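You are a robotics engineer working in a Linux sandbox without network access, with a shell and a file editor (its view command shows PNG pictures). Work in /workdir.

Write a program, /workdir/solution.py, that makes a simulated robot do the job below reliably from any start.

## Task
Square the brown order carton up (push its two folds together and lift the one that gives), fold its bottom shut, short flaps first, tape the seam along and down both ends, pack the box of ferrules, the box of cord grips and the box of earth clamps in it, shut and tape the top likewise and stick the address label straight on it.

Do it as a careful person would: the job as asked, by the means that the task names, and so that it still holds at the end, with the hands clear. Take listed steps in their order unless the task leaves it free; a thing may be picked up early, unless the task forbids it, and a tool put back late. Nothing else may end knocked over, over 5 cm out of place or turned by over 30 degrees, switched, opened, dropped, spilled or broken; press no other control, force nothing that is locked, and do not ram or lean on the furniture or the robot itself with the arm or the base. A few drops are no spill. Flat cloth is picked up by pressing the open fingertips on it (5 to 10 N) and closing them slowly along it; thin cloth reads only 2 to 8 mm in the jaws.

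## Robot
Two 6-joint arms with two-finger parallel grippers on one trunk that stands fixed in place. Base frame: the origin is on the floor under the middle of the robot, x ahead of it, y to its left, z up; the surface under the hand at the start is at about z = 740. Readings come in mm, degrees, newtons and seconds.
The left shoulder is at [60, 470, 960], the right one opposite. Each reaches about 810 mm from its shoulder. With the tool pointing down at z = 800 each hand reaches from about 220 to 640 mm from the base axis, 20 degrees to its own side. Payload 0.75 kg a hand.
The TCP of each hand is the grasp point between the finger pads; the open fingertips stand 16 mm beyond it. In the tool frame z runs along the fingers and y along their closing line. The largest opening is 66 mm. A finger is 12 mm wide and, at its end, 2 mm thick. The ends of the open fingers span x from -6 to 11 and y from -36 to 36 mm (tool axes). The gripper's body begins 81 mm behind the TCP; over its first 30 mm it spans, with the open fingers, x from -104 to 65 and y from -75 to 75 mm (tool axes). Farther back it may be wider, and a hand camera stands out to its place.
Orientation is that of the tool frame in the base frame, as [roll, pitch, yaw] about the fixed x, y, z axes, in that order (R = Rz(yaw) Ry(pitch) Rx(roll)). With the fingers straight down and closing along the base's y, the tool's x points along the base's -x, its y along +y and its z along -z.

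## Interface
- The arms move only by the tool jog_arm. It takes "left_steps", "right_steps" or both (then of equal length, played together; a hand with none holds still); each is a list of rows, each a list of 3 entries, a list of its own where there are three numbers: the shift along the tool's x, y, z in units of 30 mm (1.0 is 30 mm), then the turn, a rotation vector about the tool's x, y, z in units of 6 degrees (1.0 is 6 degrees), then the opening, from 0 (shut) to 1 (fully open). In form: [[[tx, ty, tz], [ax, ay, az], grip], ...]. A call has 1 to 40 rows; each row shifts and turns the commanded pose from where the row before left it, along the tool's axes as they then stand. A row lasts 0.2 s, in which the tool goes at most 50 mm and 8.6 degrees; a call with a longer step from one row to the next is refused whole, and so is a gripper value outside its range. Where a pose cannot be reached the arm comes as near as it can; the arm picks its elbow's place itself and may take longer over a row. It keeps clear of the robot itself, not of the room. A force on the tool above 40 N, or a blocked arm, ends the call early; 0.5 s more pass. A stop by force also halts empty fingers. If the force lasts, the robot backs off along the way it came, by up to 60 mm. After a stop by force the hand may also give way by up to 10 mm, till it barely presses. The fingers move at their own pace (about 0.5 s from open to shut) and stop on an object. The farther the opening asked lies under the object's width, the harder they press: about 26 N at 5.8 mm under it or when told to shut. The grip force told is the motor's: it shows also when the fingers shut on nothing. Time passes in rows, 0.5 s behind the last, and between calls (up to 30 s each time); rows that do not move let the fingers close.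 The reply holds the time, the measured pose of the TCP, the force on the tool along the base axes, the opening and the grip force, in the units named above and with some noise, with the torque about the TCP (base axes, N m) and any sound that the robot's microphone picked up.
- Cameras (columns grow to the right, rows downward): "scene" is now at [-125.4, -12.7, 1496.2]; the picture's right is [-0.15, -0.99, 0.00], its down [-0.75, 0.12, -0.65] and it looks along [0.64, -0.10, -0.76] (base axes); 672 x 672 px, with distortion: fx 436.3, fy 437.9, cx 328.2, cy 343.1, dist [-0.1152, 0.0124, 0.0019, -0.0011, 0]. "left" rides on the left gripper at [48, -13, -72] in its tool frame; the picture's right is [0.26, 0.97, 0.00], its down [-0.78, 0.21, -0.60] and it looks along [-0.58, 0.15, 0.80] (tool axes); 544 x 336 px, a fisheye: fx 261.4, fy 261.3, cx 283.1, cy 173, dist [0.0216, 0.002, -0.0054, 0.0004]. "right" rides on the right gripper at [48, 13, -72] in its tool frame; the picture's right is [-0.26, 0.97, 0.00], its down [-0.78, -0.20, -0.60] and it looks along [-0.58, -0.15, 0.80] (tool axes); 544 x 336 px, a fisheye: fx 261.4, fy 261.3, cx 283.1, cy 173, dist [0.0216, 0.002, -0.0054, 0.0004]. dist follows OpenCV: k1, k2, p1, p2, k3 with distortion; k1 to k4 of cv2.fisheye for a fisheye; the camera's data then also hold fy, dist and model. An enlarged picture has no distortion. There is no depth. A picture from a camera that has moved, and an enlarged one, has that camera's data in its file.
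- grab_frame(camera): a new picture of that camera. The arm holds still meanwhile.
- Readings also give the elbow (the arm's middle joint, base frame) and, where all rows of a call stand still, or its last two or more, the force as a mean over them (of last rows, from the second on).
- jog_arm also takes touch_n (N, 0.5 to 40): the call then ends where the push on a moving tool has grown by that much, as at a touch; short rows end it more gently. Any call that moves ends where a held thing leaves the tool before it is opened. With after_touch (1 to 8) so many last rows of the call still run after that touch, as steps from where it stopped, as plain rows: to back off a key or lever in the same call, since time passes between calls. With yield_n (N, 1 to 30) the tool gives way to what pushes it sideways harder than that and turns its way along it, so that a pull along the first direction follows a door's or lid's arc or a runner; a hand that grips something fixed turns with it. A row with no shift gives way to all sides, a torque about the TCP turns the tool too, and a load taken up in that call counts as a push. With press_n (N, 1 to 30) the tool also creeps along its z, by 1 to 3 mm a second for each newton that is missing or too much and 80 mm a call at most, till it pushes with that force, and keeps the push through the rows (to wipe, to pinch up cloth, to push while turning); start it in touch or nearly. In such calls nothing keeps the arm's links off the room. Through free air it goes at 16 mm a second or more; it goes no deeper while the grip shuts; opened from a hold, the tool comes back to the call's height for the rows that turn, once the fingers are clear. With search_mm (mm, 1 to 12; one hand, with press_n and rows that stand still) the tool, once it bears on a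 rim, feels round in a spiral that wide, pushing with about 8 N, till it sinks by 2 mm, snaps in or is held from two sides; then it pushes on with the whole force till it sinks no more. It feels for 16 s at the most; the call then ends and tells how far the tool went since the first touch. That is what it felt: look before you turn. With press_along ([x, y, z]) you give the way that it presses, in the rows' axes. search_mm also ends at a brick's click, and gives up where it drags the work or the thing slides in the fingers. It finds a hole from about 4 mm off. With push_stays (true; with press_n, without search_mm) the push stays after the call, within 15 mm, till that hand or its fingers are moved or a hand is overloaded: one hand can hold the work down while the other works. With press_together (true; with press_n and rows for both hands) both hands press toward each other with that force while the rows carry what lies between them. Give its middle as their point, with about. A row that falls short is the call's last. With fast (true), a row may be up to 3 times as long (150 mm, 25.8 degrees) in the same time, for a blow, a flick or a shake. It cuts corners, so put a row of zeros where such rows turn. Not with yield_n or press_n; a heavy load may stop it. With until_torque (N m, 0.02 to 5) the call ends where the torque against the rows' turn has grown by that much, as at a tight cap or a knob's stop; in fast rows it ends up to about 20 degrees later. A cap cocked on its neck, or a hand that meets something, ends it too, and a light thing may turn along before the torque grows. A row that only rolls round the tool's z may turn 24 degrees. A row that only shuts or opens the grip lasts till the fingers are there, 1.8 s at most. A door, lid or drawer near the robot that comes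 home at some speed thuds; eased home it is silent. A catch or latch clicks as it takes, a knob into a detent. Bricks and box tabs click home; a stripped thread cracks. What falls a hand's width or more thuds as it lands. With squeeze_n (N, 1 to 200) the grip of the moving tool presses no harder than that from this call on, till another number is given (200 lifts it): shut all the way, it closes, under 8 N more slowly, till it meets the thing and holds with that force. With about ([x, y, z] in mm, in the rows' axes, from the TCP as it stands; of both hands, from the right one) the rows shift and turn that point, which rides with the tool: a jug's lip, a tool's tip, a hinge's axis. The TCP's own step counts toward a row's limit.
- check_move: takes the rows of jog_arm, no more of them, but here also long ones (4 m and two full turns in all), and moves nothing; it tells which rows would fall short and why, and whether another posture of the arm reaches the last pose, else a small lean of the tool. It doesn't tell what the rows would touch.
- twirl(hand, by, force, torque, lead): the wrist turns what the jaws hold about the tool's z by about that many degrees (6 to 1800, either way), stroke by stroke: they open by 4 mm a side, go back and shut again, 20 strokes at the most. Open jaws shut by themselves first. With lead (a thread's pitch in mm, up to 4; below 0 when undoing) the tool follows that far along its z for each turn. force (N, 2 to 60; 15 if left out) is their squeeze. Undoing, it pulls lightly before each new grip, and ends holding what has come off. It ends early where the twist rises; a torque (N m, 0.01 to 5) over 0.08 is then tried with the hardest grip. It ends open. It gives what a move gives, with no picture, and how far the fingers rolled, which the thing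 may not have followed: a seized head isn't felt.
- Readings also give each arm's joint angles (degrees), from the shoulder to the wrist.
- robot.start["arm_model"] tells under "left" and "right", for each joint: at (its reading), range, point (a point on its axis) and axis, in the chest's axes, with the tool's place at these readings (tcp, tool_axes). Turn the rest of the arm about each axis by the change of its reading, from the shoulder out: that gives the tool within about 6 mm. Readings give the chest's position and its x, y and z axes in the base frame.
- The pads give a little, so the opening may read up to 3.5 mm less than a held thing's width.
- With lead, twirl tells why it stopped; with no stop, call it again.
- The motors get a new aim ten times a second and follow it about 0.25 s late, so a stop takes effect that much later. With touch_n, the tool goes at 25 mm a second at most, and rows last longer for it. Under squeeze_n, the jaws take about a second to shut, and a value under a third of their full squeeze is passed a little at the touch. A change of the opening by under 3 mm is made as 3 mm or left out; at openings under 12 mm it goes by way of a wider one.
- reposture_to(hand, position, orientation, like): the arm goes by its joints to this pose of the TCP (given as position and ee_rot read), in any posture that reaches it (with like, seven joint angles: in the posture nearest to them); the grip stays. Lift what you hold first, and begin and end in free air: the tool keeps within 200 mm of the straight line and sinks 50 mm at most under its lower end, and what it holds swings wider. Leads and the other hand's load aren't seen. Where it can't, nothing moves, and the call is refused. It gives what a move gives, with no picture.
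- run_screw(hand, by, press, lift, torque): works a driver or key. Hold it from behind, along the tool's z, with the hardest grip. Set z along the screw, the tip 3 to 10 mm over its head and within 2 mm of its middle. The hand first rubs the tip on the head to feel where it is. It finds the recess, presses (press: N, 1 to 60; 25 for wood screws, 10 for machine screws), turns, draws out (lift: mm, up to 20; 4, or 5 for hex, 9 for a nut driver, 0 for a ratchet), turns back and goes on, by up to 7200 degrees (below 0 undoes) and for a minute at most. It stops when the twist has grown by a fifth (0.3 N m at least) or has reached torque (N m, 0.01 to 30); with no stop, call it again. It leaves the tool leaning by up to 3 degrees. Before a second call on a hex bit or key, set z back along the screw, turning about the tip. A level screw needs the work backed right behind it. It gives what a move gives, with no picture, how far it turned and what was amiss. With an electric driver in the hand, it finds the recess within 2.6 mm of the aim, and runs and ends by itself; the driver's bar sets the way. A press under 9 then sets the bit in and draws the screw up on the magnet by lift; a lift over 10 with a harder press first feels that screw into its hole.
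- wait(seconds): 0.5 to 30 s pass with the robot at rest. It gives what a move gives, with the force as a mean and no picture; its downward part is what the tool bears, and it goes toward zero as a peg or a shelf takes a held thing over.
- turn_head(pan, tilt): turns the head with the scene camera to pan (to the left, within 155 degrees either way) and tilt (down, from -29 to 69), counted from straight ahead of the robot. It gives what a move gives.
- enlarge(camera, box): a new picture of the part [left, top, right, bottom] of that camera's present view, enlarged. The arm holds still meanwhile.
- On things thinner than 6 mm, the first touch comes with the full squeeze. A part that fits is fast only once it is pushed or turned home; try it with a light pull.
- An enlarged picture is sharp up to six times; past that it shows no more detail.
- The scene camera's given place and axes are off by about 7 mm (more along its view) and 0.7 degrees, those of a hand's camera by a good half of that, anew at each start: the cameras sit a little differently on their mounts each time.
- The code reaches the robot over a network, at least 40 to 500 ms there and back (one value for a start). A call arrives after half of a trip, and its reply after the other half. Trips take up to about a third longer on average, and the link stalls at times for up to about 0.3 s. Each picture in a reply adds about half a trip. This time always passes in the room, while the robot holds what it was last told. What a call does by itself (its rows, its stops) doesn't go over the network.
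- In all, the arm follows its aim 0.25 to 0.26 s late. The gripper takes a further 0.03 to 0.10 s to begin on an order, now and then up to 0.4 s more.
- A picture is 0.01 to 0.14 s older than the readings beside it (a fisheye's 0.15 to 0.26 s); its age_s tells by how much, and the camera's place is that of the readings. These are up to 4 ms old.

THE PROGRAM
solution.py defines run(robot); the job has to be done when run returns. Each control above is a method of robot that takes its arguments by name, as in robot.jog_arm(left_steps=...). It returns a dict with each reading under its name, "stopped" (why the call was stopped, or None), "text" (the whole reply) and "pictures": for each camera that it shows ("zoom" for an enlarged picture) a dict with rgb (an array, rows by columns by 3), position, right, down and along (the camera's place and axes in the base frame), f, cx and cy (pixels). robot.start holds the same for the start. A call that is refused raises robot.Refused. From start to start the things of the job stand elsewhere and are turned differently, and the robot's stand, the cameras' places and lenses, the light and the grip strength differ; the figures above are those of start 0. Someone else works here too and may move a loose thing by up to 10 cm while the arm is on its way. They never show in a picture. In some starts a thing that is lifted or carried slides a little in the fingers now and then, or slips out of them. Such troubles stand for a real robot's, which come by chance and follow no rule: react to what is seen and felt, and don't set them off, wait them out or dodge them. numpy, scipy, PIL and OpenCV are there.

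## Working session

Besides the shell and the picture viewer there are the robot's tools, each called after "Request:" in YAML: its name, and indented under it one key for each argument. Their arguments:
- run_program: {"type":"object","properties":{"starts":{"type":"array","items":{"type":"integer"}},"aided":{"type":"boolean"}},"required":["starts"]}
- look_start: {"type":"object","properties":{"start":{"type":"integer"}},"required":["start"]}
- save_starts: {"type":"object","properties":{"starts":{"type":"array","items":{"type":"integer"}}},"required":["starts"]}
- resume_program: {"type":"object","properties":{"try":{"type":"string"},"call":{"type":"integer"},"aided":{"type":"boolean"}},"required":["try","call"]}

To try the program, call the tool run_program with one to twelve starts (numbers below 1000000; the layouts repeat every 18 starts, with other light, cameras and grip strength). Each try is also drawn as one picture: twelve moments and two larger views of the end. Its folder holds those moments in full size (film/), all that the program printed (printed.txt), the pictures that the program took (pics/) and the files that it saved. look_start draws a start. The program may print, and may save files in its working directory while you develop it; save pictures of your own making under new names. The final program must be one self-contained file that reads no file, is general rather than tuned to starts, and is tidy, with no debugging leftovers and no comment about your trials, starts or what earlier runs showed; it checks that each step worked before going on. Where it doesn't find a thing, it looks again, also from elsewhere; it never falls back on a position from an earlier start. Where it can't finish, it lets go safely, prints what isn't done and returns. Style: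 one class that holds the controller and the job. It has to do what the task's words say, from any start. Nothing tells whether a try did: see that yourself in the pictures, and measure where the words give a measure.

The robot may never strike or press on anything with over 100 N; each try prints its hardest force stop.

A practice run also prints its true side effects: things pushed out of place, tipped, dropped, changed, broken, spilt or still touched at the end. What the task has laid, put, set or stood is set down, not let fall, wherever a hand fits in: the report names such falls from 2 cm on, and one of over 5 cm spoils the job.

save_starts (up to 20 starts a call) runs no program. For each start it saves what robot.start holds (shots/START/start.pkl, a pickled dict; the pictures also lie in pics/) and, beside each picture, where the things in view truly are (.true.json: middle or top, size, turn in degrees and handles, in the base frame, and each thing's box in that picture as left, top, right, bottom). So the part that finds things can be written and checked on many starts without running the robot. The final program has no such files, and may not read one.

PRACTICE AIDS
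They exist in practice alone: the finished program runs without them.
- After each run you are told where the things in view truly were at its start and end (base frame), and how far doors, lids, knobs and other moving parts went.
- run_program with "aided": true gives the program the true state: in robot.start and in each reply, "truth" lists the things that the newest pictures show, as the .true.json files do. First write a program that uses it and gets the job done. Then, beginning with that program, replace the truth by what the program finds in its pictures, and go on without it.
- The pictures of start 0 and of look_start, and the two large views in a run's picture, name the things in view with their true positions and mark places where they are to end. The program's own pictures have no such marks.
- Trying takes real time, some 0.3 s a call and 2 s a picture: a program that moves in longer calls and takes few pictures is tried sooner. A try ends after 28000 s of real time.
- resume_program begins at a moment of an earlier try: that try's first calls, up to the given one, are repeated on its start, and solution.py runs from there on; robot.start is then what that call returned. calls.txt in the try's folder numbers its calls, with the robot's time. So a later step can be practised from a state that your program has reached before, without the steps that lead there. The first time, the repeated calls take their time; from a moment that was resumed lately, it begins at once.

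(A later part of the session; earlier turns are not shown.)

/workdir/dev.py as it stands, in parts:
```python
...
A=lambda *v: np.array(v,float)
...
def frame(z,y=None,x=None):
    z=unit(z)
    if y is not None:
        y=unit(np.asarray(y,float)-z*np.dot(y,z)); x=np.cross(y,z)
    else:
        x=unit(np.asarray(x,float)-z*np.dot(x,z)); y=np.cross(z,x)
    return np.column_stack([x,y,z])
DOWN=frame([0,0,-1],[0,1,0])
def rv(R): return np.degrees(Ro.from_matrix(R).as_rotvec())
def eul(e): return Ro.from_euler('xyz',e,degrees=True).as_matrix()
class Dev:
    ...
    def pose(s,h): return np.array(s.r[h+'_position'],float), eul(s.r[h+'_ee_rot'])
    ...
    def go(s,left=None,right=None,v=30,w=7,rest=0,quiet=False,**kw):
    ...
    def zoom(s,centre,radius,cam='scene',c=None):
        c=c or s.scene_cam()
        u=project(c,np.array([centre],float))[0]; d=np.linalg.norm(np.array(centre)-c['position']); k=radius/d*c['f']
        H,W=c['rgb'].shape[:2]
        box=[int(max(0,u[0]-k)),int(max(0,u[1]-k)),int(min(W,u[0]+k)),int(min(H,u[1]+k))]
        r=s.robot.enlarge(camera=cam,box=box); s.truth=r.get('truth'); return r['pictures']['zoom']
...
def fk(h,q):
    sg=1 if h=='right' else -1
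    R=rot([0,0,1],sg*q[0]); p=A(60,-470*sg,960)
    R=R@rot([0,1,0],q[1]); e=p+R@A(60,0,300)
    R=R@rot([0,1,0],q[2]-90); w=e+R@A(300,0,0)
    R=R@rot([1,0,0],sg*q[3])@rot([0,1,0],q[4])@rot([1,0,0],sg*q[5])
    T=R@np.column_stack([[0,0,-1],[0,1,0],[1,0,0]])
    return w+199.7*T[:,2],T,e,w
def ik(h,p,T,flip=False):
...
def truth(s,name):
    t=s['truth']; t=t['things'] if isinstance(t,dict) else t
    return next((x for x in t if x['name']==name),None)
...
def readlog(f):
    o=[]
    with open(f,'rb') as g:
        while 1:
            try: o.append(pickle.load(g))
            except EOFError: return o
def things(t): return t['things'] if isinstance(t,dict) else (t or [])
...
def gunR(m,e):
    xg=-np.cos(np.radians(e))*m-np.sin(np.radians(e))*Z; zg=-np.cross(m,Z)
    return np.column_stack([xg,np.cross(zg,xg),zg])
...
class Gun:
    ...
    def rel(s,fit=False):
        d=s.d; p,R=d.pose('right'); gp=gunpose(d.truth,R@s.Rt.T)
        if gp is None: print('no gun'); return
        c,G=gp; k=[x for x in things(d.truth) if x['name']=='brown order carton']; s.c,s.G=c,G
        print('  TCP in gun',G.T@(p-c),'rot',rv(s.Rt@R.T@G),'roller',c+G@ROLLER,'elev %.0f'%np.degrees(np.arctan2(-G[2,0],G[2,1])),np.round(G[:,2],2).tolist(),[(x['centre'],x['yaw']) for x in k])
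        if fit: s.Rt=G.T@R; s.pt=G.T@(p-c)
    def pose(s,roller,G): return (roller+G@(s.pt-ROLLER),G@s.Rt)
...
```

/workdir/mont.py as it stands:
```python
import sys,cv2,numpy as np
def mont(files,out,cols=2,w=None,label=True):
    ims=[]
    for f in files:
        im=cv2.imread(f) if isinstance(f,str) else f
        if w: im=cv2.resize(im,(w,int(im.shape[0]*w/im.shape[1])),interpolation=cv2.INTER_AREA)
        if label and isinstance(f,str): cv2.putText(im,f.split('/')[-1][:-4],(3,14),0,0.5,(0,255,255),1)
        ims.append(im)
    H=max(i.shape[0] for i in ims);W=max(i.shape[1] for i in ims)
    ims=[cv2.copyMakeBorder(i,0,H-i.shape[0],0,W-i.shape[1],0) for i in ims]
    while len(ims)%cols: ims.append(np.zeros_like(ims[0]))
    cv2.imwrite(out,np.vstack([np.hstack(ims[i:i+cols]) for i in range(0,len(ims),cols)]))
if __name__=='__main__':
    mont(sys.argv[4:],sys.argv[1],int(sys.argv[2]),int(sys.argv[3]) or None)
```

Request:
resume_program:
  try: "022_start0"
  call: 53
  aided: true

```text
start 0: the program ran to its end; ended at 127 s after 16 calls; force stops 0; side effects: oc carton left is still touched; oc gun is still touched; picture: runs/025_start0/film.png
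truly, at the start (base frame, mm): brown order carton middle [408.0, -176.0, 742.0], turned -93.0 degrees; box of ferrules middle [296.0, 17.0, 765.0], turned -86.0 degrees; brown order carton inside top [358.0, -173.0, 813.0], turned -93.0 degrees; box of cord grips middle [388.0, 19.0, 766.0], turned -93.0 degrees; box of earth clamps middle [480.0, 20.0, 764.0], turned -87.0 degrees; address label middle [476.0, 187.0, 815.0], turned -93.0 degrees; brown order carton back top flap middle [492.0, -320.0, 751.0], turned to 0.0 degrees (shut 90.0, open 0.0); brown order carton back wall middle [401.0, -315.0, 751.0], turned to 178.0 degrees (shut 90.0, open 0.0); order tray middle [388.0, 19.0, 745.0], turned -89.0 degrees; label feeder middle [509.0, 185.0, 777.0], turned -93.0 degrees; brown order carton back bottom flap middle [309.0, -311.0, 751.0], turned to 0.0 degrees (shut 90.0, open 0.0); brown order carton front top flap middle [499.0, -180.0, 742.0], turned to 0.0 degrees (shut 90.0, open 0.0); green tape gun middle [485.0, -535.0, 769.0], turned 3.0 degrees; brown order carton left top flap middle [497.0, -150.0, 748.0], turned to 0.0 degrees (shut 90.0, open 0.0); carton leaflet middle [693.0, -194.0, 873.0], turned -95.0 degrees; brown order carton left wall middle [409.0, -146.0, 748.0], turned to 2.0 degrees (shut 90.0, open 0.0)
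truly, at the end (base frame, mm): brown order carton middle [402.0, -176.0, 742.0], turned -96.0 degrees; box of ferrules middle [296.0, 17.0, 765.0], turned -86.0 degrees; brown order carton inside top [353.0, -171.0, 813.0], turned -96.0 degrees; box of cord grips middle [388.0, 19.0, 766.0], turned -93.0 degrees; box of earth clamps middle [480.0, 20.0, 764.0], turned -87.0 degrees; address label middle [476.0, 187.0, 815.0], turned -93.0 degrees; brown order carton left wall middle [405.0, -146.0, 748.0], turned to 2.0 degrees (shut 90.0, open 0.0); green tape gun middle [501.0, -382.0, 1015.0], turned -178.0 degrees; brown order carton left top flap middle [492.0, -156.0, 748.0], turned to 0.0 degrees (shut 90.0, open 0.0); brown order carton left bottom flap middle [319.0, -137.0, 748.0], turned to 0.0 degrees (shut 90.0, open 0.0); brown order carton front top flap middle [493.0, -187.0, 742.0], turned to 0.1 degrees (shut 90.0, open 0.0); brown order carton front bottom flap middle [311.0, -166.0, 742.0], turned to 0.1 degrees (shut 90.0, open 0.0); brown order carton back wall middle [386.0, -315.0, 750.0], turned to 178.0 degrees (shut 90.0, open 0.0); brown order carton back top flap middle [477.0, -326.0, 750.0], turned to 0.4 degrees (shut 90.0, open 0.0); brown order carton back bottom flap middle [296.0, -305.0, 750.0], turned to 0.0 degrees (shut 90.0, open 0.0); order tray middle [388.0, 19.0, 745.0], turned -89.0 degrees
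truly, parts that move: brown order carton back top flap turns from 90 (shut) to 0 (open) degrees: 0 at the start, 0 to 0.4 on the way, 0.4 at the end; brown order carton back wall turns from 90 (shut) to 0 (open) degrees: 178 at the start, 178 to 178 on the way, 178 at the end; brown order carton back bottom flap turns from 90 (shut) to 0 (open) degrees: 0 at the start, 0 to 0 on the way, 0 at the end; brown order carton front top flap turns from 90 (shut) to 0 (open) degrees: 0 at the start, 0 to 0.1 on the way, 0.1 at the end; brown order carton left top flap turns from 90 (shut) to 0 (open) degrees: 0 at the start, 0 to 0 on the way, 0 at the end; brown order carton left wall turns from 90 (shut) to 0 (open) degrees: 2 at the start, 2 to 2 on the way, 2 at the end; brown order carton left bottom flap turns from 90 (shut) to 0 (open) degrees: 0 at the start, 0 to 0 on the way, 0 at the end; brown order carton front bottom flap turns from 90 (shut) to 0 (open) degrees: -0 at the start, -0 to 0.1 on the way, 0.1 at the end
  TCP in gun [-40.8 -17.2   3.4] rot [ 2.8  3.2 -3.8] roller [ 464.4 -288.7  811.5] elev 112 [-0.0, -1.0, 0.05] [([408.0, -176.0, 742.0], -93.0)]
t99 L p [ 400.7 -148.6  818.3] err [  0.7   1.4 -11.7] [ 0.6  0.1 -0.2] F [  7.9 -13.8  -5.4] w 0.0 19.5 q [61 58 52  1 26  1]
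t103 L p [ 404.8 -159.   763.3] err [ 4.8 -9.  25.3] [-2.2 -1.  -0.2] F [-3.7  7.  11. ] w 0.0 19.4 q [61 66 48  2 18  0]
t107 R p [ 582.5 -285.3  912.9] err [ 3.3 -1.9 12.3] [ 0.4  1.  -1.5] F [-8.8 -2.2  6.6] w 21.8 26.3 q [ 3 53 48 51 94 97]
  TCP in gun [-39.5 -16.7   3.5] rot [-1.4 -1.4 -1.8] roller [ 475.7 -283.2  762.9] elev 115 [0.01, -1.0, 0.0] [([409.0, -178.0, 742.0], -93.0)]
t112 R p [ 543.8 -288.5  918.1] err [14.6 -5.1 17.5] [ 1.8 -1.7 -1.7] F [14.9 -0.2 10. ] w 21.6 26.1 q [ 3 42 69 52 87 87]
  TCP in gun [-38.3 -14.9   4.4] rot [ 1.  -1.5 -0.9] roller [ 445.8 -280.2  763.4] elev 111 [-0.04, -1.0, -0.0] [([405.0, -177.0, 742.0], -95.0)]
t116 R p [ 488.1 -286.2  906.8] err [ 8.9 -2.8  6.2] [ 0.6  2.1 -2.6] F [10.2 -0.1  4.3] w 22.1 25.8 q [ 4 34 86 52 82 84]
  TCP in gun [-37.8 -15.5   4.2] rot [-1.3 -1.4 -2.7] roller [ 376.2 -280.7  762.4] elev 117 [-0.01, -1.0, 0.0] [([402.0, -176.0, 742.0], -96.0)]
t119 R p [ 479.7 -284.7  944.6] err [  0.5  -1.3 -12. ] [0.2 1.6 0.3] F [ 2.5  1.2 -8.8] w 21.8 25.7 q [ 4 30 85 50 86 87]
  TCP in gun [-38.4 -16.1   3.8] rot [-1.6 -0.9 -1.3] roller [ 372.7 -284.8  795.9] elev 115 [0.04, -1.0, 0.0] [([402.0, -176.0, 742.0], -96.0)]
t122 R p [ 481.6 -284.9 1003.1] err [  2.4  -1.5 -13.5] [-0.   1.6  0.3] F [ 1.8  0.7 -8.6] w 21.8 26.6 q [ 4 26 79 50 92 94]
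  TCP in gun [-38.6 -16.8   3.1] rot [-2.7 -1.4 -1.8] roller [ 373.7 -288.4  855. ] elev 115 [0.06, -1.0, 0.0] [([402.0, -176.0, 742.0], -96.0)]
t126 R p [ 501.3 -385.7 1057.1] err [ 2.1 -2.3  0.5] [0.5 0.  0.2] F [-10.3   3.   -6.4] w 21.8 26.0 q [ -8  28  65  49 108  94]
  TCP in gun [-38.4 -17.2   3.7] rot [-1.5 -1.2 -2.3] roller [ 396.8 -385.8  906.8] elev 114 [0.04, -1.0, 0.0] [([402.0, -176.0, 742.0], -96.0)]
```

```bash
cd /workdir; python3 mont.py v/a.png 3 400 $(ls runs/025_start0/pics/*zoom.png | tail -6)
```

```text
(no output)
```

View /workdir/v/a.png

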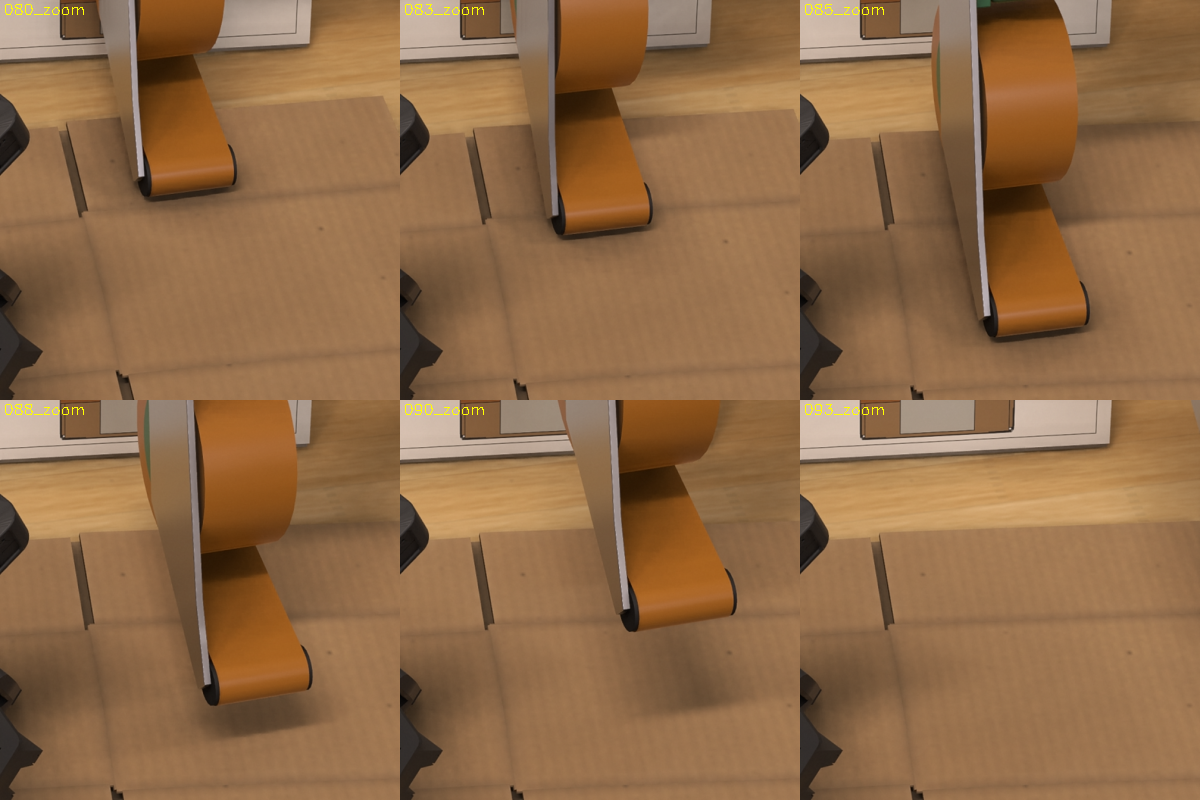

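```bash
cd /workdir; cat > solution.py <<'EOF'
import sys; sys.path.insert(0,'/workdir')
from dev import *
def run(robot):
    d=Dev(robot); g=Gun(d)
    d.zoom(A(430,-280,850),200); g.rel(True)
    G=gunR(-X,70)
    d.go(right=g.pose(A(430,-146,800),G),v=15,w=4,rest=3); d.zoom(A(400,-150,850),200); g.rel(True)
    def see(): d.zoom(A(400,-146,770),110); g.rel()
    d.go(right=g.pose(A(420,-146,735),G),v=5,rest=10); see()
    d.go(right=g.pose(A(380,-144,735),G),v=4,rest=4); see()
    d.go(right=g.pose(A(320,-142,735),G),v=4,rest=4); see()
    d.go(right=g.pose(A(320,-142,800),G),v=8,rest=3); see()
    d.go(right=g.pose(A(340,-240,860),G),v=15,rest=3); see()
    d.go(right=g.pose(A(560,-470,800),G),v=20,rest=3)
    d.go(right=g.pose(A(560,-470,725),G),v=5,rest=10)
    d.go(right=g.pose(A(460,-470,725),G),v=5,rest=4)
    d.go(right=g.pose(A(460,-540,850),G),v=8,rest=3); d.zoom(A(500,-470,770),130); g.rel()
EOF
```

```text
(no output)
```

Request:
resume_program:
  try: "017_start0"
  call: 15
  aided: true

```text
start 0: the program ran to its end; ended at 79 s after 19 calls; force stops 0; side effects: oc gun is still touched; picture: runs/026_start0/film.png
truly, at the start (base frame, mm): brown order carton middle [408.0, -176.0, 742.0], turned -93.0 degrees; box of ferrules middle [296.0, 17.0, 765.0], turned -86.0 degrees; brown order carton inside top [358.0, -173.0, 813.0], turned -93.0 degrees; box of cord grips middle [388.0, 19.0, 766.0], turned -93.0 degrees; box of earth clamps middle [480.0, 20.0, 764.0], turned -87.0 degrees; address label middle [476.0, 187.0, 815.0], turned -93.0 degrees; brown order carton back top flap middle [492.0, -320.0, 751.0], turned to 0.0 degrees (shut 90.0, open 0.0); brown order carton back wall middle [401.0, -315.0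, 751.0], turned to 178.0 degrees (shut 90.0, open 0.0); order tray middle [388.0, 19.0, 745.0], turned -89.0 degrees; label feeder middle [509.0, 185.0, 777.0], turned -93.0 degrees; brown order carton back bottom flap middle [309.0, -311.0, 751.0], turned to 0.0 degrees (shut 90.0, open 0.0); brown order carton front top flap middle [499.0, -180.0, 742.0], turned to 0.0 degrees (shut 90.0, open 0.0); green tape gun middle [485.0, -535.0, 769.0], turned 3.0 degrees; brown order carton left top flap middle [497.0, -150.0, 748.0], turned to 0.0 degrees (shut 90.0, open 0.0); carton leaflet middle [693.0, -194.0, 873.0], turned -95.0 degrees; brown order carton left wall middle [409.0, -146.0, 748.0], turned to 2.0 degrees (shut 90.0, open 0.0)
truly, at the end (base frame, mm): brown order carton middle [408.0, -176.0, 742.0], turned -93.0 degrees; box of ferrules middle [296.0, 17.0, 765.0], turned -86.0 degrees; brown order carton inside top [358.0, -173.0, 813.0], turned -93.0 degrees; box of cord grips middle [388.0, 19.0, 766.0], turned -93.0 degrees; box of earth clamps middle [480.0, 20.0, 764.0], turned -87.0 degrees; address label middle [476.0, 187.0, 815.0], turned -93.0 degrees; green tape gun middle [460.0, -541.0, 996.0], turned -3.0 degrees; label feeder middle [509.0, 185.0, 777.0], turned -93.0 degrees; order tray middle [388.0, 19.0, 745.0], turned -89.0 degrees; brown order carton back wall middle [401.0, -315.0, 751.0], turned to 178.0 degrees (shut 90.0, open 0.0); brown order carton back top flap middle [492.0, -320.0, 751.0], turned to 0.0 degrees (shut 90.0, open 0.0); orange work t-shirt middle [573.0, 419.0, 780.0], its own corners (two of the hem, then the upper outer ends) [[451.0, 422.0, 742.0], [582.0, 431.0, 742.0], [475.0, 306.0, 749.0], [487.0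, 483.0, 741.0]], the middle of its top edge [688.0, 393.0, 745.0], 14% lying open; brown order carton back bottom flap middle [309.0, -311.0, 751.0], turned to 0.0 degrees (shut 90.0, open 0.0)
truly, parts that move: brown order carton back top flap turns from 90 (shut) to 0 (open) degrees: 0 at the start, 0 to 0 on the way, 0 at the end; brown order carton back wall turns from 90 (shut) to 0 (open) degrees: 178 at the start, 178 to 178 on the way, 178 at the end; brown order carton back bottom flap turns from 90 (shut) to 0 (open) degrees: 0 at the start, 0 to 0 on the way, 0 at the end; brown order carton front top flap turns from 90 (shut) to 0 (open) degrees: 0 at the start, 0 to 0.1 on the way, 0.1 at the end; brown order carton left top flap turns from 90 (shut) to 0 (open) degrees: 0 at the start, 0 to 0 on the way, 0 at the end; brown order carton left wall turns from 90 (shut) to 0 (open) degrees: 2 at the start, 2 to 2 on the way, 2 at the end; brown order carton right bottom flap turns from 90 (shut) to 0 (open) degrees: -0 at the start, -0 to -0 on the way, -0 at the end; brown order carton front bottom flap turns from 90 (shut) to 0 (open) degrees: 0 at the start, 0 to 0.1 on the way, 0 at the end
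  TCP in gun [-37.9 -17.7   9.3] rot [ 1.5  6.6 -3.1] roller [ 470.6 -269.6  795.3] elev 50 [0.05, -0.99, -0.1] [([408.0, -176.0, 742.0], -93.0)]
t37 R p [ 394.9 -159.6  980.4] err [-4.5 -4.3  0.6] [-0.7 -1.1  0. ] F [-5.9 -4.4 -5. ] w 21.6 26.5 q [ 31   2 118  59  33  66]
  TCP in gun [-40.  -15.1   5.6] rot [-2.3 -1.7 -0.4] roller [ 425.7 -162.9  798. ] elev 69 [0.03, -1.0, 0.05] [([408.0, -176.0, 742.0], -93.0)]
t42 R p [ 394.9 -148.2  939.1] err [ 3.7  3.4 21.4] [ 0.6 -4.6  1.2] F [ 0.8 -0.8 10.5] w 21.6 25.3 q [ 32   7 124  87  28  35]
  TCP in gun [-37.5 -15.6   7.6] rot [2.4 0.5 0.5] roller [ 439.1 -134.8  762.5] elev 65 [-0.01, -1.0, -0.04] [([408.0, -176.0, 742.0], -93.0)]
t46 R p [ 357.7 -147.7  933.5] err [ 6.5  1.9 15.8] [ 0.  -5.5  2.2] F [4.5 3.6 7.8] w 22.4 26.5 q [ 36   3 130  95  25  28]
  TCP in gun [-36.6 -16.2   8.2] rot [ 1.1 -0.5  4.7] roller [ 417.6 -138.5  762.3] elev 60 [0.02, -1.0, -0.0] [([408.0, -176.0, 742.0], -93.0)]
t51 R p [ 298.8 -146.7  931.2] err [ 7.6  0.9 13.5] [ 0.1 -5.4  2.2] F [5.3 2.7 5.5] w 22.6 26.1 q [ 45  -4 140 110  19  18]
  TCP in gun [-36.  -17.3   7.7] rot [-0.3 -2.1  5.7] roller [ 361.8 -143.4  761.8] elev 59 [0.02, -1.0, 0.04] [([408.0, -176.0, 742.0], -93.0)]
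t55 R p [ 288.4 -153.6  972.4] err [ -2.8  -6.  -10.3] [-1.5 -0.6  0.2] F [ 1.7  2.4 -8.4] w 21.6 26.0 q [ 45 -12 136  65  19  69]
  TCP in gun [-39.4 -14.9   5.8] rot [ 2.6 -2.5  0.9] roller [ 321.8 -159.   791. ] elev 68 [-0.06, -1.0, 0.05] [([408.0, -176.0, 742.0], -93.0)]
t58 R p [ 305.9 -248.2 1035.5] err [-5.3 -2.6 -7.2] [-0.6  0.1  0.2] F [ 0.4  3.2 -8.8] w 21.6 25.9 q [ 22 -26 134  53  46  72]
  TCP in gun [-40.1 -14.8   4.9] rot [ 1.3 -3.   0.7] roller [ 336.6 -254.   853. ] elev 69 [-0.04, -1.0, 0.05] [([408.0, -176.0, 742.0], -93.0)]
t63 R p [ 528.7 -475.5  989.5] err [-2.5  0.1  6.8] [ 0.5 -0.7  0.2] F [-9.2  2.9 -4.7] w 21.6 26.2 q [-20  20  91  54  76  42]
t68 R p [ 537.7 -475.3  933.5] err [ 6.5  0.3 25.8] [ 0.7 -3.8  0.6] F [ 0.1  0.  12. ] w 21.6 26.2 q [-20  26  95  58  71  31]
t74 R p [ 441.8 -475.8  925.1] err [10.6 -0.2 17.4] [ 0.2 -5.6  2. ] F [ 6.8 -2.   7.3] w 22.6 25.8 q [-26  13 117  60  69  17]
t79 R p [ 429.8 -546.9 1029. ] err [-1.4 -1.3 -3.7] [1.6 0.1 0.2] F [ 2.1  0.  -9.1] w 21.6 25.7 q [-36   9 100  50  90  36]
  TCP in gun [-41.2 -16.7   7.8] rot [ 3.1 -2.8  0.1] roller [ 460.7 -540.9  845.8] elev 70 [-0.06, -1.0, -0.0] [([408.0, -176.0, 742.0], -93.0)]
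```

```bash
cd /workdir; python3 mont.py v/a.png 3 400 $(ls runs/026_start0/pics/*zoom.png | tail -6)
```

```text
(no output)
```

View /workdir/v/a.png

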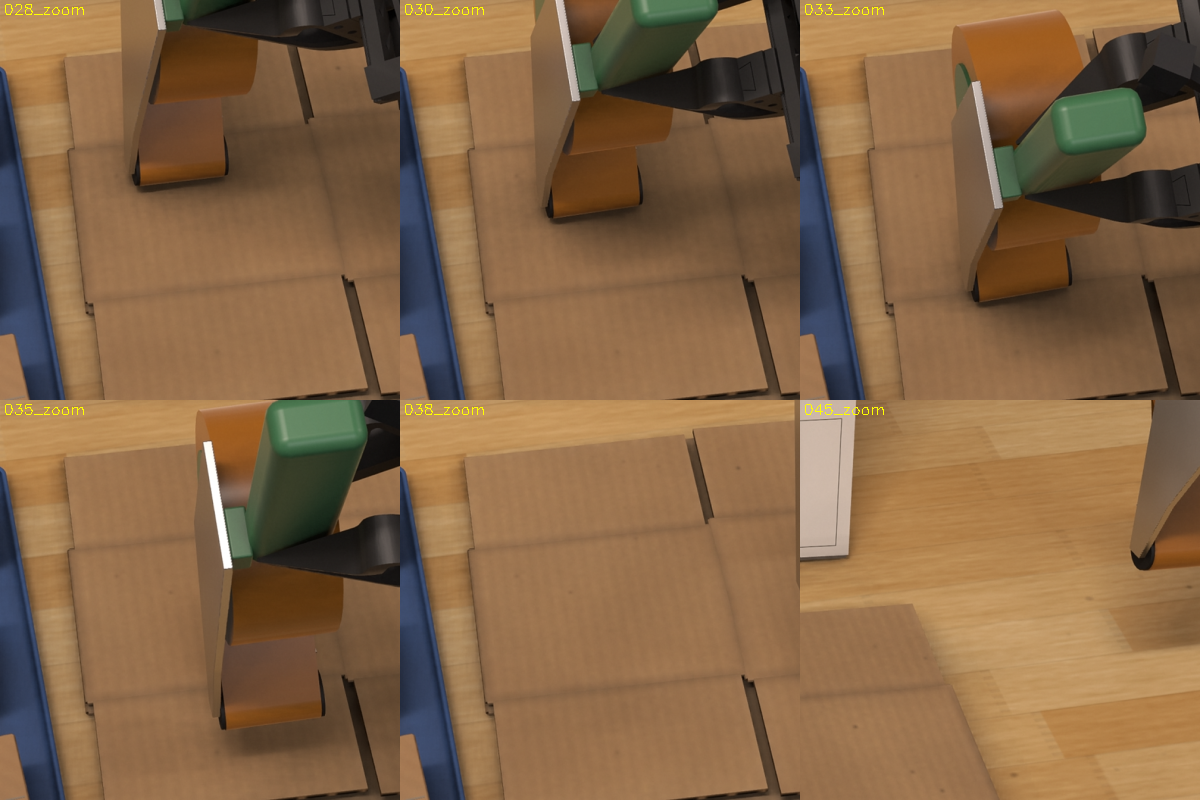

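```bash
cd /workdir
cat >> dev.py <<'EOF'
def jac(h,q):
    p,T,_,_=fk(h,q); J=np.zeros((6,6))
    for i in range(6):
        dq=np.zeros(6); dq[i]=1e-3; p2,T2,_,_=fk(h,q+dq); J[:3,i]=(p2-p)/1000/np.radians(1e-3); J[3:,i]=rv(T2@T.T)/1e-3
    return J
EOF
python3 - <<'EOF'
from dev import *
import glob
np.set_printoptions(precision=2)
D=[]
for f in sorted(glob.glob('runs/*/log.pkl')):
  for cmd,r in readlog(f):
    for h in ('right','left'):
        q=np.delete(r[h+'_joint angles'],2); fl=q[4]<0; qc=ik(h,*cmd[h],fl); qm=ik(h,A(*r[h+'_position']),eul(r[h+'_ee_rot']),fl)
        if qc is None or qm is None or abs(q[4])<20: continue
        tau=jac(h,qm).T@np.r_[r[h+'_contact_force'],r[h+'_moment']]
        D.append(np.r_[qm-qc,tau])
D=np.unique(np.round(D,2),axis=0)
for j in range(6):
    o=D[np.argsort(D[:,j])][:,[j,6+j]]; k=np.linspace(0,len(o)-1,14).astype(int)
    print(j+1,' '.join('%.2f:%.2f'%tuple(x) for x in o[k]))
EOF
```

```text
1 -1.60:-0.59 -0.65:-0.02 -0.32:-1.34 -0.21:-0.12 -0.11:-0.32 -0.06:0.02 -0.05:-0.09 -0.04:-0.03 -0.01:1.35 0.00:-0.43 0.02:-0.04 0.04:0.06 0.11:1.62 0.57:-0.67
2 -3.30:-0.19 -1.47:-1.48 -0.75:-3.45 -0.24:0.20 -0.09:-3.37 -0.06:0.01 0.00:0.39 0.12:2.27 0.27:-0.20 0.35:0.13 0.43:-0.22 0.65:1.39 1.16:1.42 2.19:3.99
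3 -3.77:-0.77 -2.11:-3.95 -0.98:-2.73 -0.66:-5.30 -0.35:1.59 -0.20:-0.53 0.00:-0.12 0.01:-0.33 0.04:-0.28 0.09:0.11 0.18:-0.25 0.23:-0.28 0.40:0.42 1.57:3.14
4 -1.56:0.40 -0.64:-0.97 -0.23:-0.16 -0.06:0.02 -0.06:0.05 -0.03:-0.85 0.02:-0.03 0.08:-0.00 0.16:-0.10 0.20:-0.01 0.43:-0.73 0.56:0.37 0.91:-1.09 2.12:2.12
5 -3.11:-0.01 -0.44:-0.67 -0.34:0.02 -0.16:-0.39 -0.07:-0.04 -0.03:-0.09 -0.01:-0.25 0.05:1.66 0.22:-0.48 0.27:0.01 0.38:-0.05 0.78:-1.10 1.07:2.67 1.73:-0.23
6 -5.58:-0.62 -1.60:0.06 -0.50:-0.01 -0.40:0.02 -0.30:-0.01 -0.23:0.01 -0.16:-0.02 -0.05:0.23 0.00:0.19 0.04:0.02 0.05:0.03 0.76:0.04 2.08:0.15 4.07:0.22
```

```bash
cd /workdir; python3 - <<'EOF'
from dev import *
import re,glob
np.set_printoptions(precision=2)
for f in sorted(glob.glob('runs/0*/printed.txt')):
  for l in open(f):
    m=re.match(r't\d+ ([LR]) p \[(.*?)\] err \[(.*?)\] \[(.*?)\] F \[(.*?)\] w .* q \[(.*?)\]',l)
    if not m: continue
    h={'L':'left','R':'right'}[m[1]]; p,e,r,F,q=[np.array(m[i].split(),float) for i in range(2,7)]
    if np.linalg.norm(F)<17 or np.linalg.norm(e)<1: continue
    T=fk(h,q)[1]; qm=ik(h,p,T,q[4]<0); qc=ik(h,p-e,Ro.from_rotvec(-np.radians(r)).as_matrix()@T,q[4]<0)
    if qm is None or qc is None: continue
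    tau=jac(h,qm).T@np.r_[F,0,0,0]
    print(f[5:8],h[0],'dq',qm-qc,'tau',tau)
EOF
```

```text
004 r dq [-6.66 -0.23 -0.02 -2.61  0.42 -3.02] tau [-7.9  -0.98  0.66 -2.84 -0.2   0.  ]
005 l dq [-0.42  2.9  -6.22 -2.02  3.84  0.55] tau [-3.39 -2.3   4.61 -1.15  4.33  0.  ]
005 l dq [-0.52  2.1  -4.46 -1.43  2.38  0.85] tau [-5.83 -3.34  4.76 -1.71  4.83  0.  ]
005 r dq [-0.03  0.06 -0.54 -0.67 -0.61  0.56] tau [-8.44  1.05  2.71 -2.59 -0.81  0.  ]
009 l dq [-2.07 -0.45  0.12 -0.83  1.26 -1.48] tau [-4.39 -4.06  0.54 -0.97  1.29  0.  ]
009 r dq [-6.7   0.17  0.48 -2.55  0.03 -4.32] tau [-9.25  0.17  1.19 -2.57 -1.38  0.  ]
009 r dq [-6.65  0.83  0.45 -2.42 -0.54 -4.51] tau [-8.23  2.7   2.44 -2.54 -1.2   0.  ]
009 r dq [-5.55 -0.25  0.62 -1.88 -0.17 -3.01] tau [-6.56 -0.39  3.5  -2.07  0.52  0.  ]
009 r dq [-5.32  1.07  0.39 -2.16 -0.55 -3.21] tau [-7.12  2.37  1.66 -2.18 -1.14  0.  ]
010 r dq [-5.77  0.13  0.47 -2.52 -0.19 -3.76] tau [-7.73  1.01  1.15 -2.19 -1.31  0.  ]
011 r dq [-6.46  0.93 -0.06 -1.69 -0.45 -0.53] tau [-7.29  1.24 -0.6  -2.27 -1.63  0.  ]
011 l dq [-2.51 -1.43  0.63 -0.32  1.08 -0.15] tau [-3.05 -5.92  2.09 -0.48  1.63  0.  ]
011 r dq [-6.84 -0.62 -0.19 -2.99 -1.49  0.83] tau [-9.61 -1.76 -0.6  -2.65 -1.48  0.  ]
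013 l dq [-2.46 -1.26  0.37 -0.65  1.25  0.01] tau [-3.28 -7.96  0.43 -0.32  0.84  0.  ]
013 r dq [-6.88  0.26 -0.44 -2.34 -1.4   0.53] tau [-9.63 -1.43 -3.03 -2.22 -2.95 -0.  ]
013 l dq [-2.13 -1.1   0.45 -0.13  0.91  0.05] tau [-2.88 -6.23  0.47 -0.27  0.53  0.  ]
013 r dq [-5.51  0.17 -0.21 -1.65 -1.4  -0.1 ] tau [-8.06 -2.18 -2.59 -1.66 -2.04  0.  ]
025 r dq [-1.16  0.04 -2.97  1.73  0.82  0.79] tau [-2.8  -5.55 -5.79  2.18 -2.17  0.  ]
```

```bash
cd /workdir
cat >> dev.py <<'EOF'
KJ=A(75,270,110,58,70,8)
def loaded(h,p,R,F,flip=False):
    q=ik(h,p,R,flip); assert q is not None,(h,p)
    dq=np.degrees(jac(h,q)[:3].T@np.asarray(F,float)/KJ)
    return fk(h,q+dq)[:2]
def tip(p,R): return (p-16*R[:,2],R)
def sd(a): return np.sin(np.radians(a))
def cd(a): return np.cos(np.radians(a))
def heading(a): return A(cd(a),sd(a),0)
def _tipat(s,h): p,R=s.pose(h); return p+16*R[:,2]
Dev.tipat=_tipat
def _carton(s):
    T={x['name'].replace('brown order carton','').strip():x for x in things(s.truth) if 'brown order carton' in x['name']}
    th=T['left wall']['now'] if 'left wall' in T else 180-T['back wall']['now'] if 'back wall' in T else None
    c=T.get(''); print('   C theta',th,c and (c['centre'],c['yaw'],c['tilt']),{k.replace(' flap','').replace('bottom','B').replace('top','T'):v['now'] for k,v in T.items() if 'flap' in k and abs(v['now'])>1})
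    return th,c,T
Dev.carton=_carton
EOF
cat > solution.py <<'EOF'
import sys; sys.path.insert(0,'/workdir')
from dev import *
def run(robot):
    d=Dev(robot)
    k=truth(robot.start,'brown order carton'); c=A(*k['centre']); c[2]=740; u=heading(k['yaw'])
    d.go(left=(A(330,200,1000),DOWN,0),right=tip(c+70*u+50*Z,frame(-Z,y=-u))+(1,),quiet=True)
    d.go(right=tip(c+70*u,frame(-Z,y=-u)),v=4,touch_n=4)
    z=d.cmd['right'][0][2]-6; p=d.cmd['right'][0].copy(); p[2]=z
    d.go(right=[(p,None),(A(335,-165,z),DOWN)],v=8,w=2,rest=2)
    d.go(right=(A(335,-200,z+70),DOWN,0),quiet=True)
    d.zoom(A(350,-170,760),260); th,k,T=d.carton()
    c=A(*k['centre']); c[2]=740; u=heading(k['yaw']); n=np.cross(Z,u)
    Lf=c-100*u; Rf=c+240*u
    RL=lambda t: frame(u*sd(t)-Z*cd(t),x=u)
    RR=lambda t: frame(-u*sd(t)-Z*cd(t),x=-n)
    d.goq(left=tip(Lf-18*u+90*Z,RL(20)),right=tip(Rf+18*u+90*Z,RR(15)))
    d.go(left=tip(Lf-18*u+25*Z,RL(20)),right=tip(Rf+18*u+25*Z,RR(15)),rest=1,quiet=True)
    for h,p,R in (('left',Lf-18*u,RL(20)),('right',Rf+18*u,RR(15))):
        d.go(**{h:tip(p-10*Z,R)},v=3,touch_n=4)
    zl,zr=d.tipat('left')[2],d.tipat('right')[2]
    pl=Lf-5*u; pl[2]=zl; pr=Rf+3*u; pr[2]=zr
    for P in (4,12):
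        d.go(left=loaded('left',*tip(pl,RL(20)),P*u-2*Z),right=loaded('right',*tip(pr,RR(15)),-P*u),v=5,rest=3)
    d.zoom(A(350,-170,760),260); d.carton()
    e=((d.tipat('right')-d.tipat('left'))-(pr-pl))@u; print('gap error',e); pr=pr+e*u
    for P,h in ((20,0),(20,8),(24,12),(28,16)):
        d.go(left=loaded('left',*tip(pl,RL(20)),P*u-2*Z),right=loaded('right',*tip(pr+h*Z,RR(15)),-P*u),v=3,rest=3)
        d.zoom(A(350,-170,760),260); th,_,_=d.carton()
        if th>8: break
EOF
```

```text
(no output)
```

Request:
run_program:
  starts: [3]
  aided: true

```text
start 3: the program ran to its end; ended at 42 s after 21 calls; force stops 0; side effects: oc carton right is still touched; oc carton back is still touched; picture: runs/027_start3/film.png
truly, at the start (base frame, mm): brown order carton middle [385.0, -100.0, 742.0], turned -75.0 degrees; box of ferrules middle [299.0, 115.0, 765.0], turned -87.0 degrees; brown order carton inside top [337.0, -113.0, 813.0], turned -75.0 degrees; box of cord grips middle [391.0, 115.0, 766.0], turned -94.0 degrees; box of earth clamps middle [483.0, 115.0, 764.0], turned -88.0 degrees; address label middle [470.0, 266.0, 815.0], turned -87.0 degrees; order tray middle [391.0, 115.0, 745.0], turned -90.0 degrees; brown order carton left bottom flap middle [293.0, -93.0, 748.0], turned to 0.0 degrees (shut 90.0, open 0.0); brown order carton front bottom flap middle [297.0, -124.0, 742.0], turned to 0.0 degrees (shut 90.0, open 0.0); brown order carton left wall middle [377.0, -71.0, 748.0], turned to 2.0 degrees (shut 90.0, open 0.0); label feeder middle [503.0, 268.0, 777.0], turned -87.0 degrees; brown order carton left top flap middle [462.0, -48.0, 748.0], turned to 0.0 degrees (shut 90.0, open 0.0); brown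 order carton back bottom flap middle [333.0, -259.0, 751.0], turned to 0.0 degrees (shut 90.0, open 0.0); brown order carton front top flap middle [473.0, -76.0, 742.0], turned to 0.0 degrees (shut 90.0, open 0.0); brown order carton back wall middle [421.0, -235.0, 751.0], turned to 178.0 degrees (shut 90.0, open 0.0); brown order carton back top flap middle [510.0, -211.0, 751.0], turned to 0.0 degrees (shut 90.0, open 0.0)
truly, at the end (base frame, mm): brown order carton middle [342.0, -33.0, 745.0], turned -91.0 degrees; box of ferrules middle [302.0, 134.0, 765.0], turned -87.0 degrees; brown order carton inside top [293.0, -30.0, 817.0], turned -91.0 degrees; box of cord grips middle [394.0, 134.0, 766.0], turned -95.0 degrees; box of earth clamps middle [485.0, 131.0, 764.0], turned -90.0 degrees; address label middle [470.0, 266.0, 815.0], turned -87.0 degrees; brown order carton left wall middle [343.0, -3.0, 751.0], turned to 2.1 degrees (shut 90.0, open 0.0); brown order carton front bottom flap middle [251.0, -32.0, 745.0], turned to 0.2 degrees (shut 90.0, open 0.0); brown order carton left bottom flap middle [255.0, -2.0, 751.0], turned to 0.0 degrees (shut 90.0, open 0.0); brown order carton right wall middle [340.0, -203.0, 754.0], turned to 2.1 degrees (shut 90.0, open 0.0); brown order carton back wall middle [341.0, -173.0, 759.0], turned to 177.9 degrees (shut 90.0, open 0.0); brown order carton right bottom flap middle [253.0, -202.0, 754.0], turned to 0.0 degrees (shut 90.0, open 0.0); brown order carton front top flap middle [434.0, -34.0, 745.0], turned to 0.4 degrees (shut 90.0, open 0.0); brown order carton left top flap middle [430.0, -4.0, 751.0], turned to 0.0 degrees (shut 90.0, open 0.0); brown order carton back bottom flap middle [249.0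, -172.0, 759.0], turned to 0.0 degrees (shut 90.0, open 0.0); brown order carton back top flap middle [432.0, -174.0, 759.0], turned to 0.0 degrees (shut 90.0, open 0.0)
truly, parts that move: brown order carton left bottom flap turns from 90 (shut) to 0 (open) degrees: 0 at the start, 0 to 0 on the way, 0 at the end; brown order carton front bottom flap turns from 90 (shut) to 0 (open) degrees: 0 at the start, 0 to 0.2 on the way, 0.2 at the end; brown order carton left wall turns from 90 (shut) to 0 (open) degrees: 2 at the start, 2 to 2.1 on the way, 2.1 at the end; brown order carton left top flap turns from 90 (shut) to 0 (open) degrees: 0 at the start, 0 to 0 on the way, 0 at the end; brown order carton back bottom flap turns from 90 (shut) to 0 (open) degrees: 0 at the start, 0 to 0 on the way, 0 at the end; brown order carton front top flap turns from 90 (shut) to 0 (open) degrees: 0 at the start, 0 to 0.4 on the way, 0.4 at the end; brown order carton back wall turns from 90 (shut) to 0 (open) degrees: 178 at the start, 177.9 to 178 on the way, 177.9 at the end; brown order carton back top flap turns from 90 (shut) to 0 (open) degrees: 0 at the start, 0 to 0 on the way, 0 at the end
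 ] err [12.2 -0.3  5.8] [ 0.7 -1.1  0.6] F [8.9 4.8 6.9] w 66.0 0.0 q [ 47  32 105   0  42  46]
   C theta 2.0 ([341.0, -99.0, 742.0], -88.0, 0) {}
t15 L p [336.1  29.  841.2] err [-0.6  4.6 -3.8] [ 1.1  0.8 -0.2] F [-4.3  5.9  0.8] w 0.0 16.0 q [ 54  32  89  16  45 136]
t15 R p [ 349.9 -358.4  843.6] err [-0.2  2.6 -1.9] [0.4 0.3 0.3] F [ 6.9  1.3 -2.5] w 0.0 17.6 q [ 11   6 130  22  44  -7]
   ! stopped in row 9 (left hand): touch
t20 L p [338.4  23.5 759.7] err [0. 0. 0.] [0. 0. 0.] F [ 0.1 -1.7  1.8] w 0.0 15.4 q [ 54  42  90  20  34 130]
   ! stopped in row 12 (right hand): touch
t23 R p [ 354.8 -357.7  754.6] err [0. 0. 0.] [0. 0. 0.] F [-0.2  0.4  0.7] w 0.0 17.5 q [ 11  22 132  35  27 -23]
t25 L p [336.3  11.5 763.4] err [3.8 6.7 2.3] [0.6 0.1 0.7] F [-6.8 13.8  6.1] w 0.0 15.3 q [ 55  42  88  19  35 133]
t25 R p [ 350.  -350.3  754.7] err [ 1.2 -9.9 -0.8] [-0.2  0.1 -0.9] F [ 0.1 -7.2 -1.1] w 0.0 17.2 q [ 13  22 132  34  28 -19]
t28 L p [324.6 -11.2 772.4] err [-1.4  2.2  0.6] [ 0.7  0.1 -0.1] F [-4.1  6.4  2.5] w 0.0 15.4 q [ 57  42  86  19  34 133]
t28 R p [ 344.6 -331.7  756.2] err [-2.2 -2.6 -1.1] [-0.2  0.3 -0.1] F [-2.3 -1.3 -0.1] w 0.0 16.6 q [ 16  22 132  34  28 -18]
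   C theta 2.0 ([342.0, -85.0, 742.0], -89.0, 0) {}
gap error -37.296366266727695
t33 L p [318.5 -28.6 780.9] err [ 0.   2.6 -2. ] [ 0.5 -0.   0.1] F [ 0.6 -0.4 -0.9] w 0.0 15.5 q [ 59  42  84  20  33 133]
t33 R p [ 343.4 -288.4  760.7] err [ -1.5 -10.1  -0.7] [-0.5  0.7 -1.1] F [-4.2 -7.   2.9] w 0.0 17.3 q [ 24  22 129  34  28 -10]
   C theta 2.0 ([344.0, -43.0, 742.0], -90.0, 0) {}
t36 L p [318.6 -28.8 781. ] err [ 0.1  2.4 -1.9] [ 0.5 -0.   0.1] F [-0.9  0.8 -0.9] w 0.0 15.7 q [ 59  42  84  20  33 133]
t36 R p [ 341.4 -288.   762.5] err [-3.5 -9.7 -7. ] [-0.9  1.4 -1. ] F [ 0.2 -4.  -5.4] w 0.0 16.8 q [ 24  22 129  33  28  -9]
   C theta 2.0 ([343.0, -42.0, 742.0], -90.0, 0) {}
t38 L p [314.1 -35.5 784.5] err [-0.3  4.4 -4.1] [1.  0.2 0.2] F [-1.3  3.2 -1.1] w 0.0 16.0 q [ 60  42  84  20  32 133]
t38 R p [ 338.8 -283.1  766.7] err [ -5.  -11.   -8.3] [-1.2  1.7 -1. ] F [-0.8 -4.4 -5.7] w 0.0 17.0 q [ 25  21 129  32  29  -8]
   C theta 2.0 ([342.0, -38.0, 744.0], -91.0, 1) {}
t41 L p [309.8 -43.4 788.9] err [-0.3  5.2 -5.6] [1.2 0.4 0.2] F [-0.1  2.2 -1.8] w 0.0 15.3 q [ 60  42  83  20  32 133]
t41 R p [ 339.3 -278.6  771.9] err [ -3.3 -12.7  -8.7] [-1.3  1.7 -1.1] F [ 1.2 -6.1 -5.7] w 0.0 17.3 q [ 26  20 128  32  30  -7]
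   C theta 2.1 ([342.0, -33.0, 745.0], -91.0, 2) {}
```

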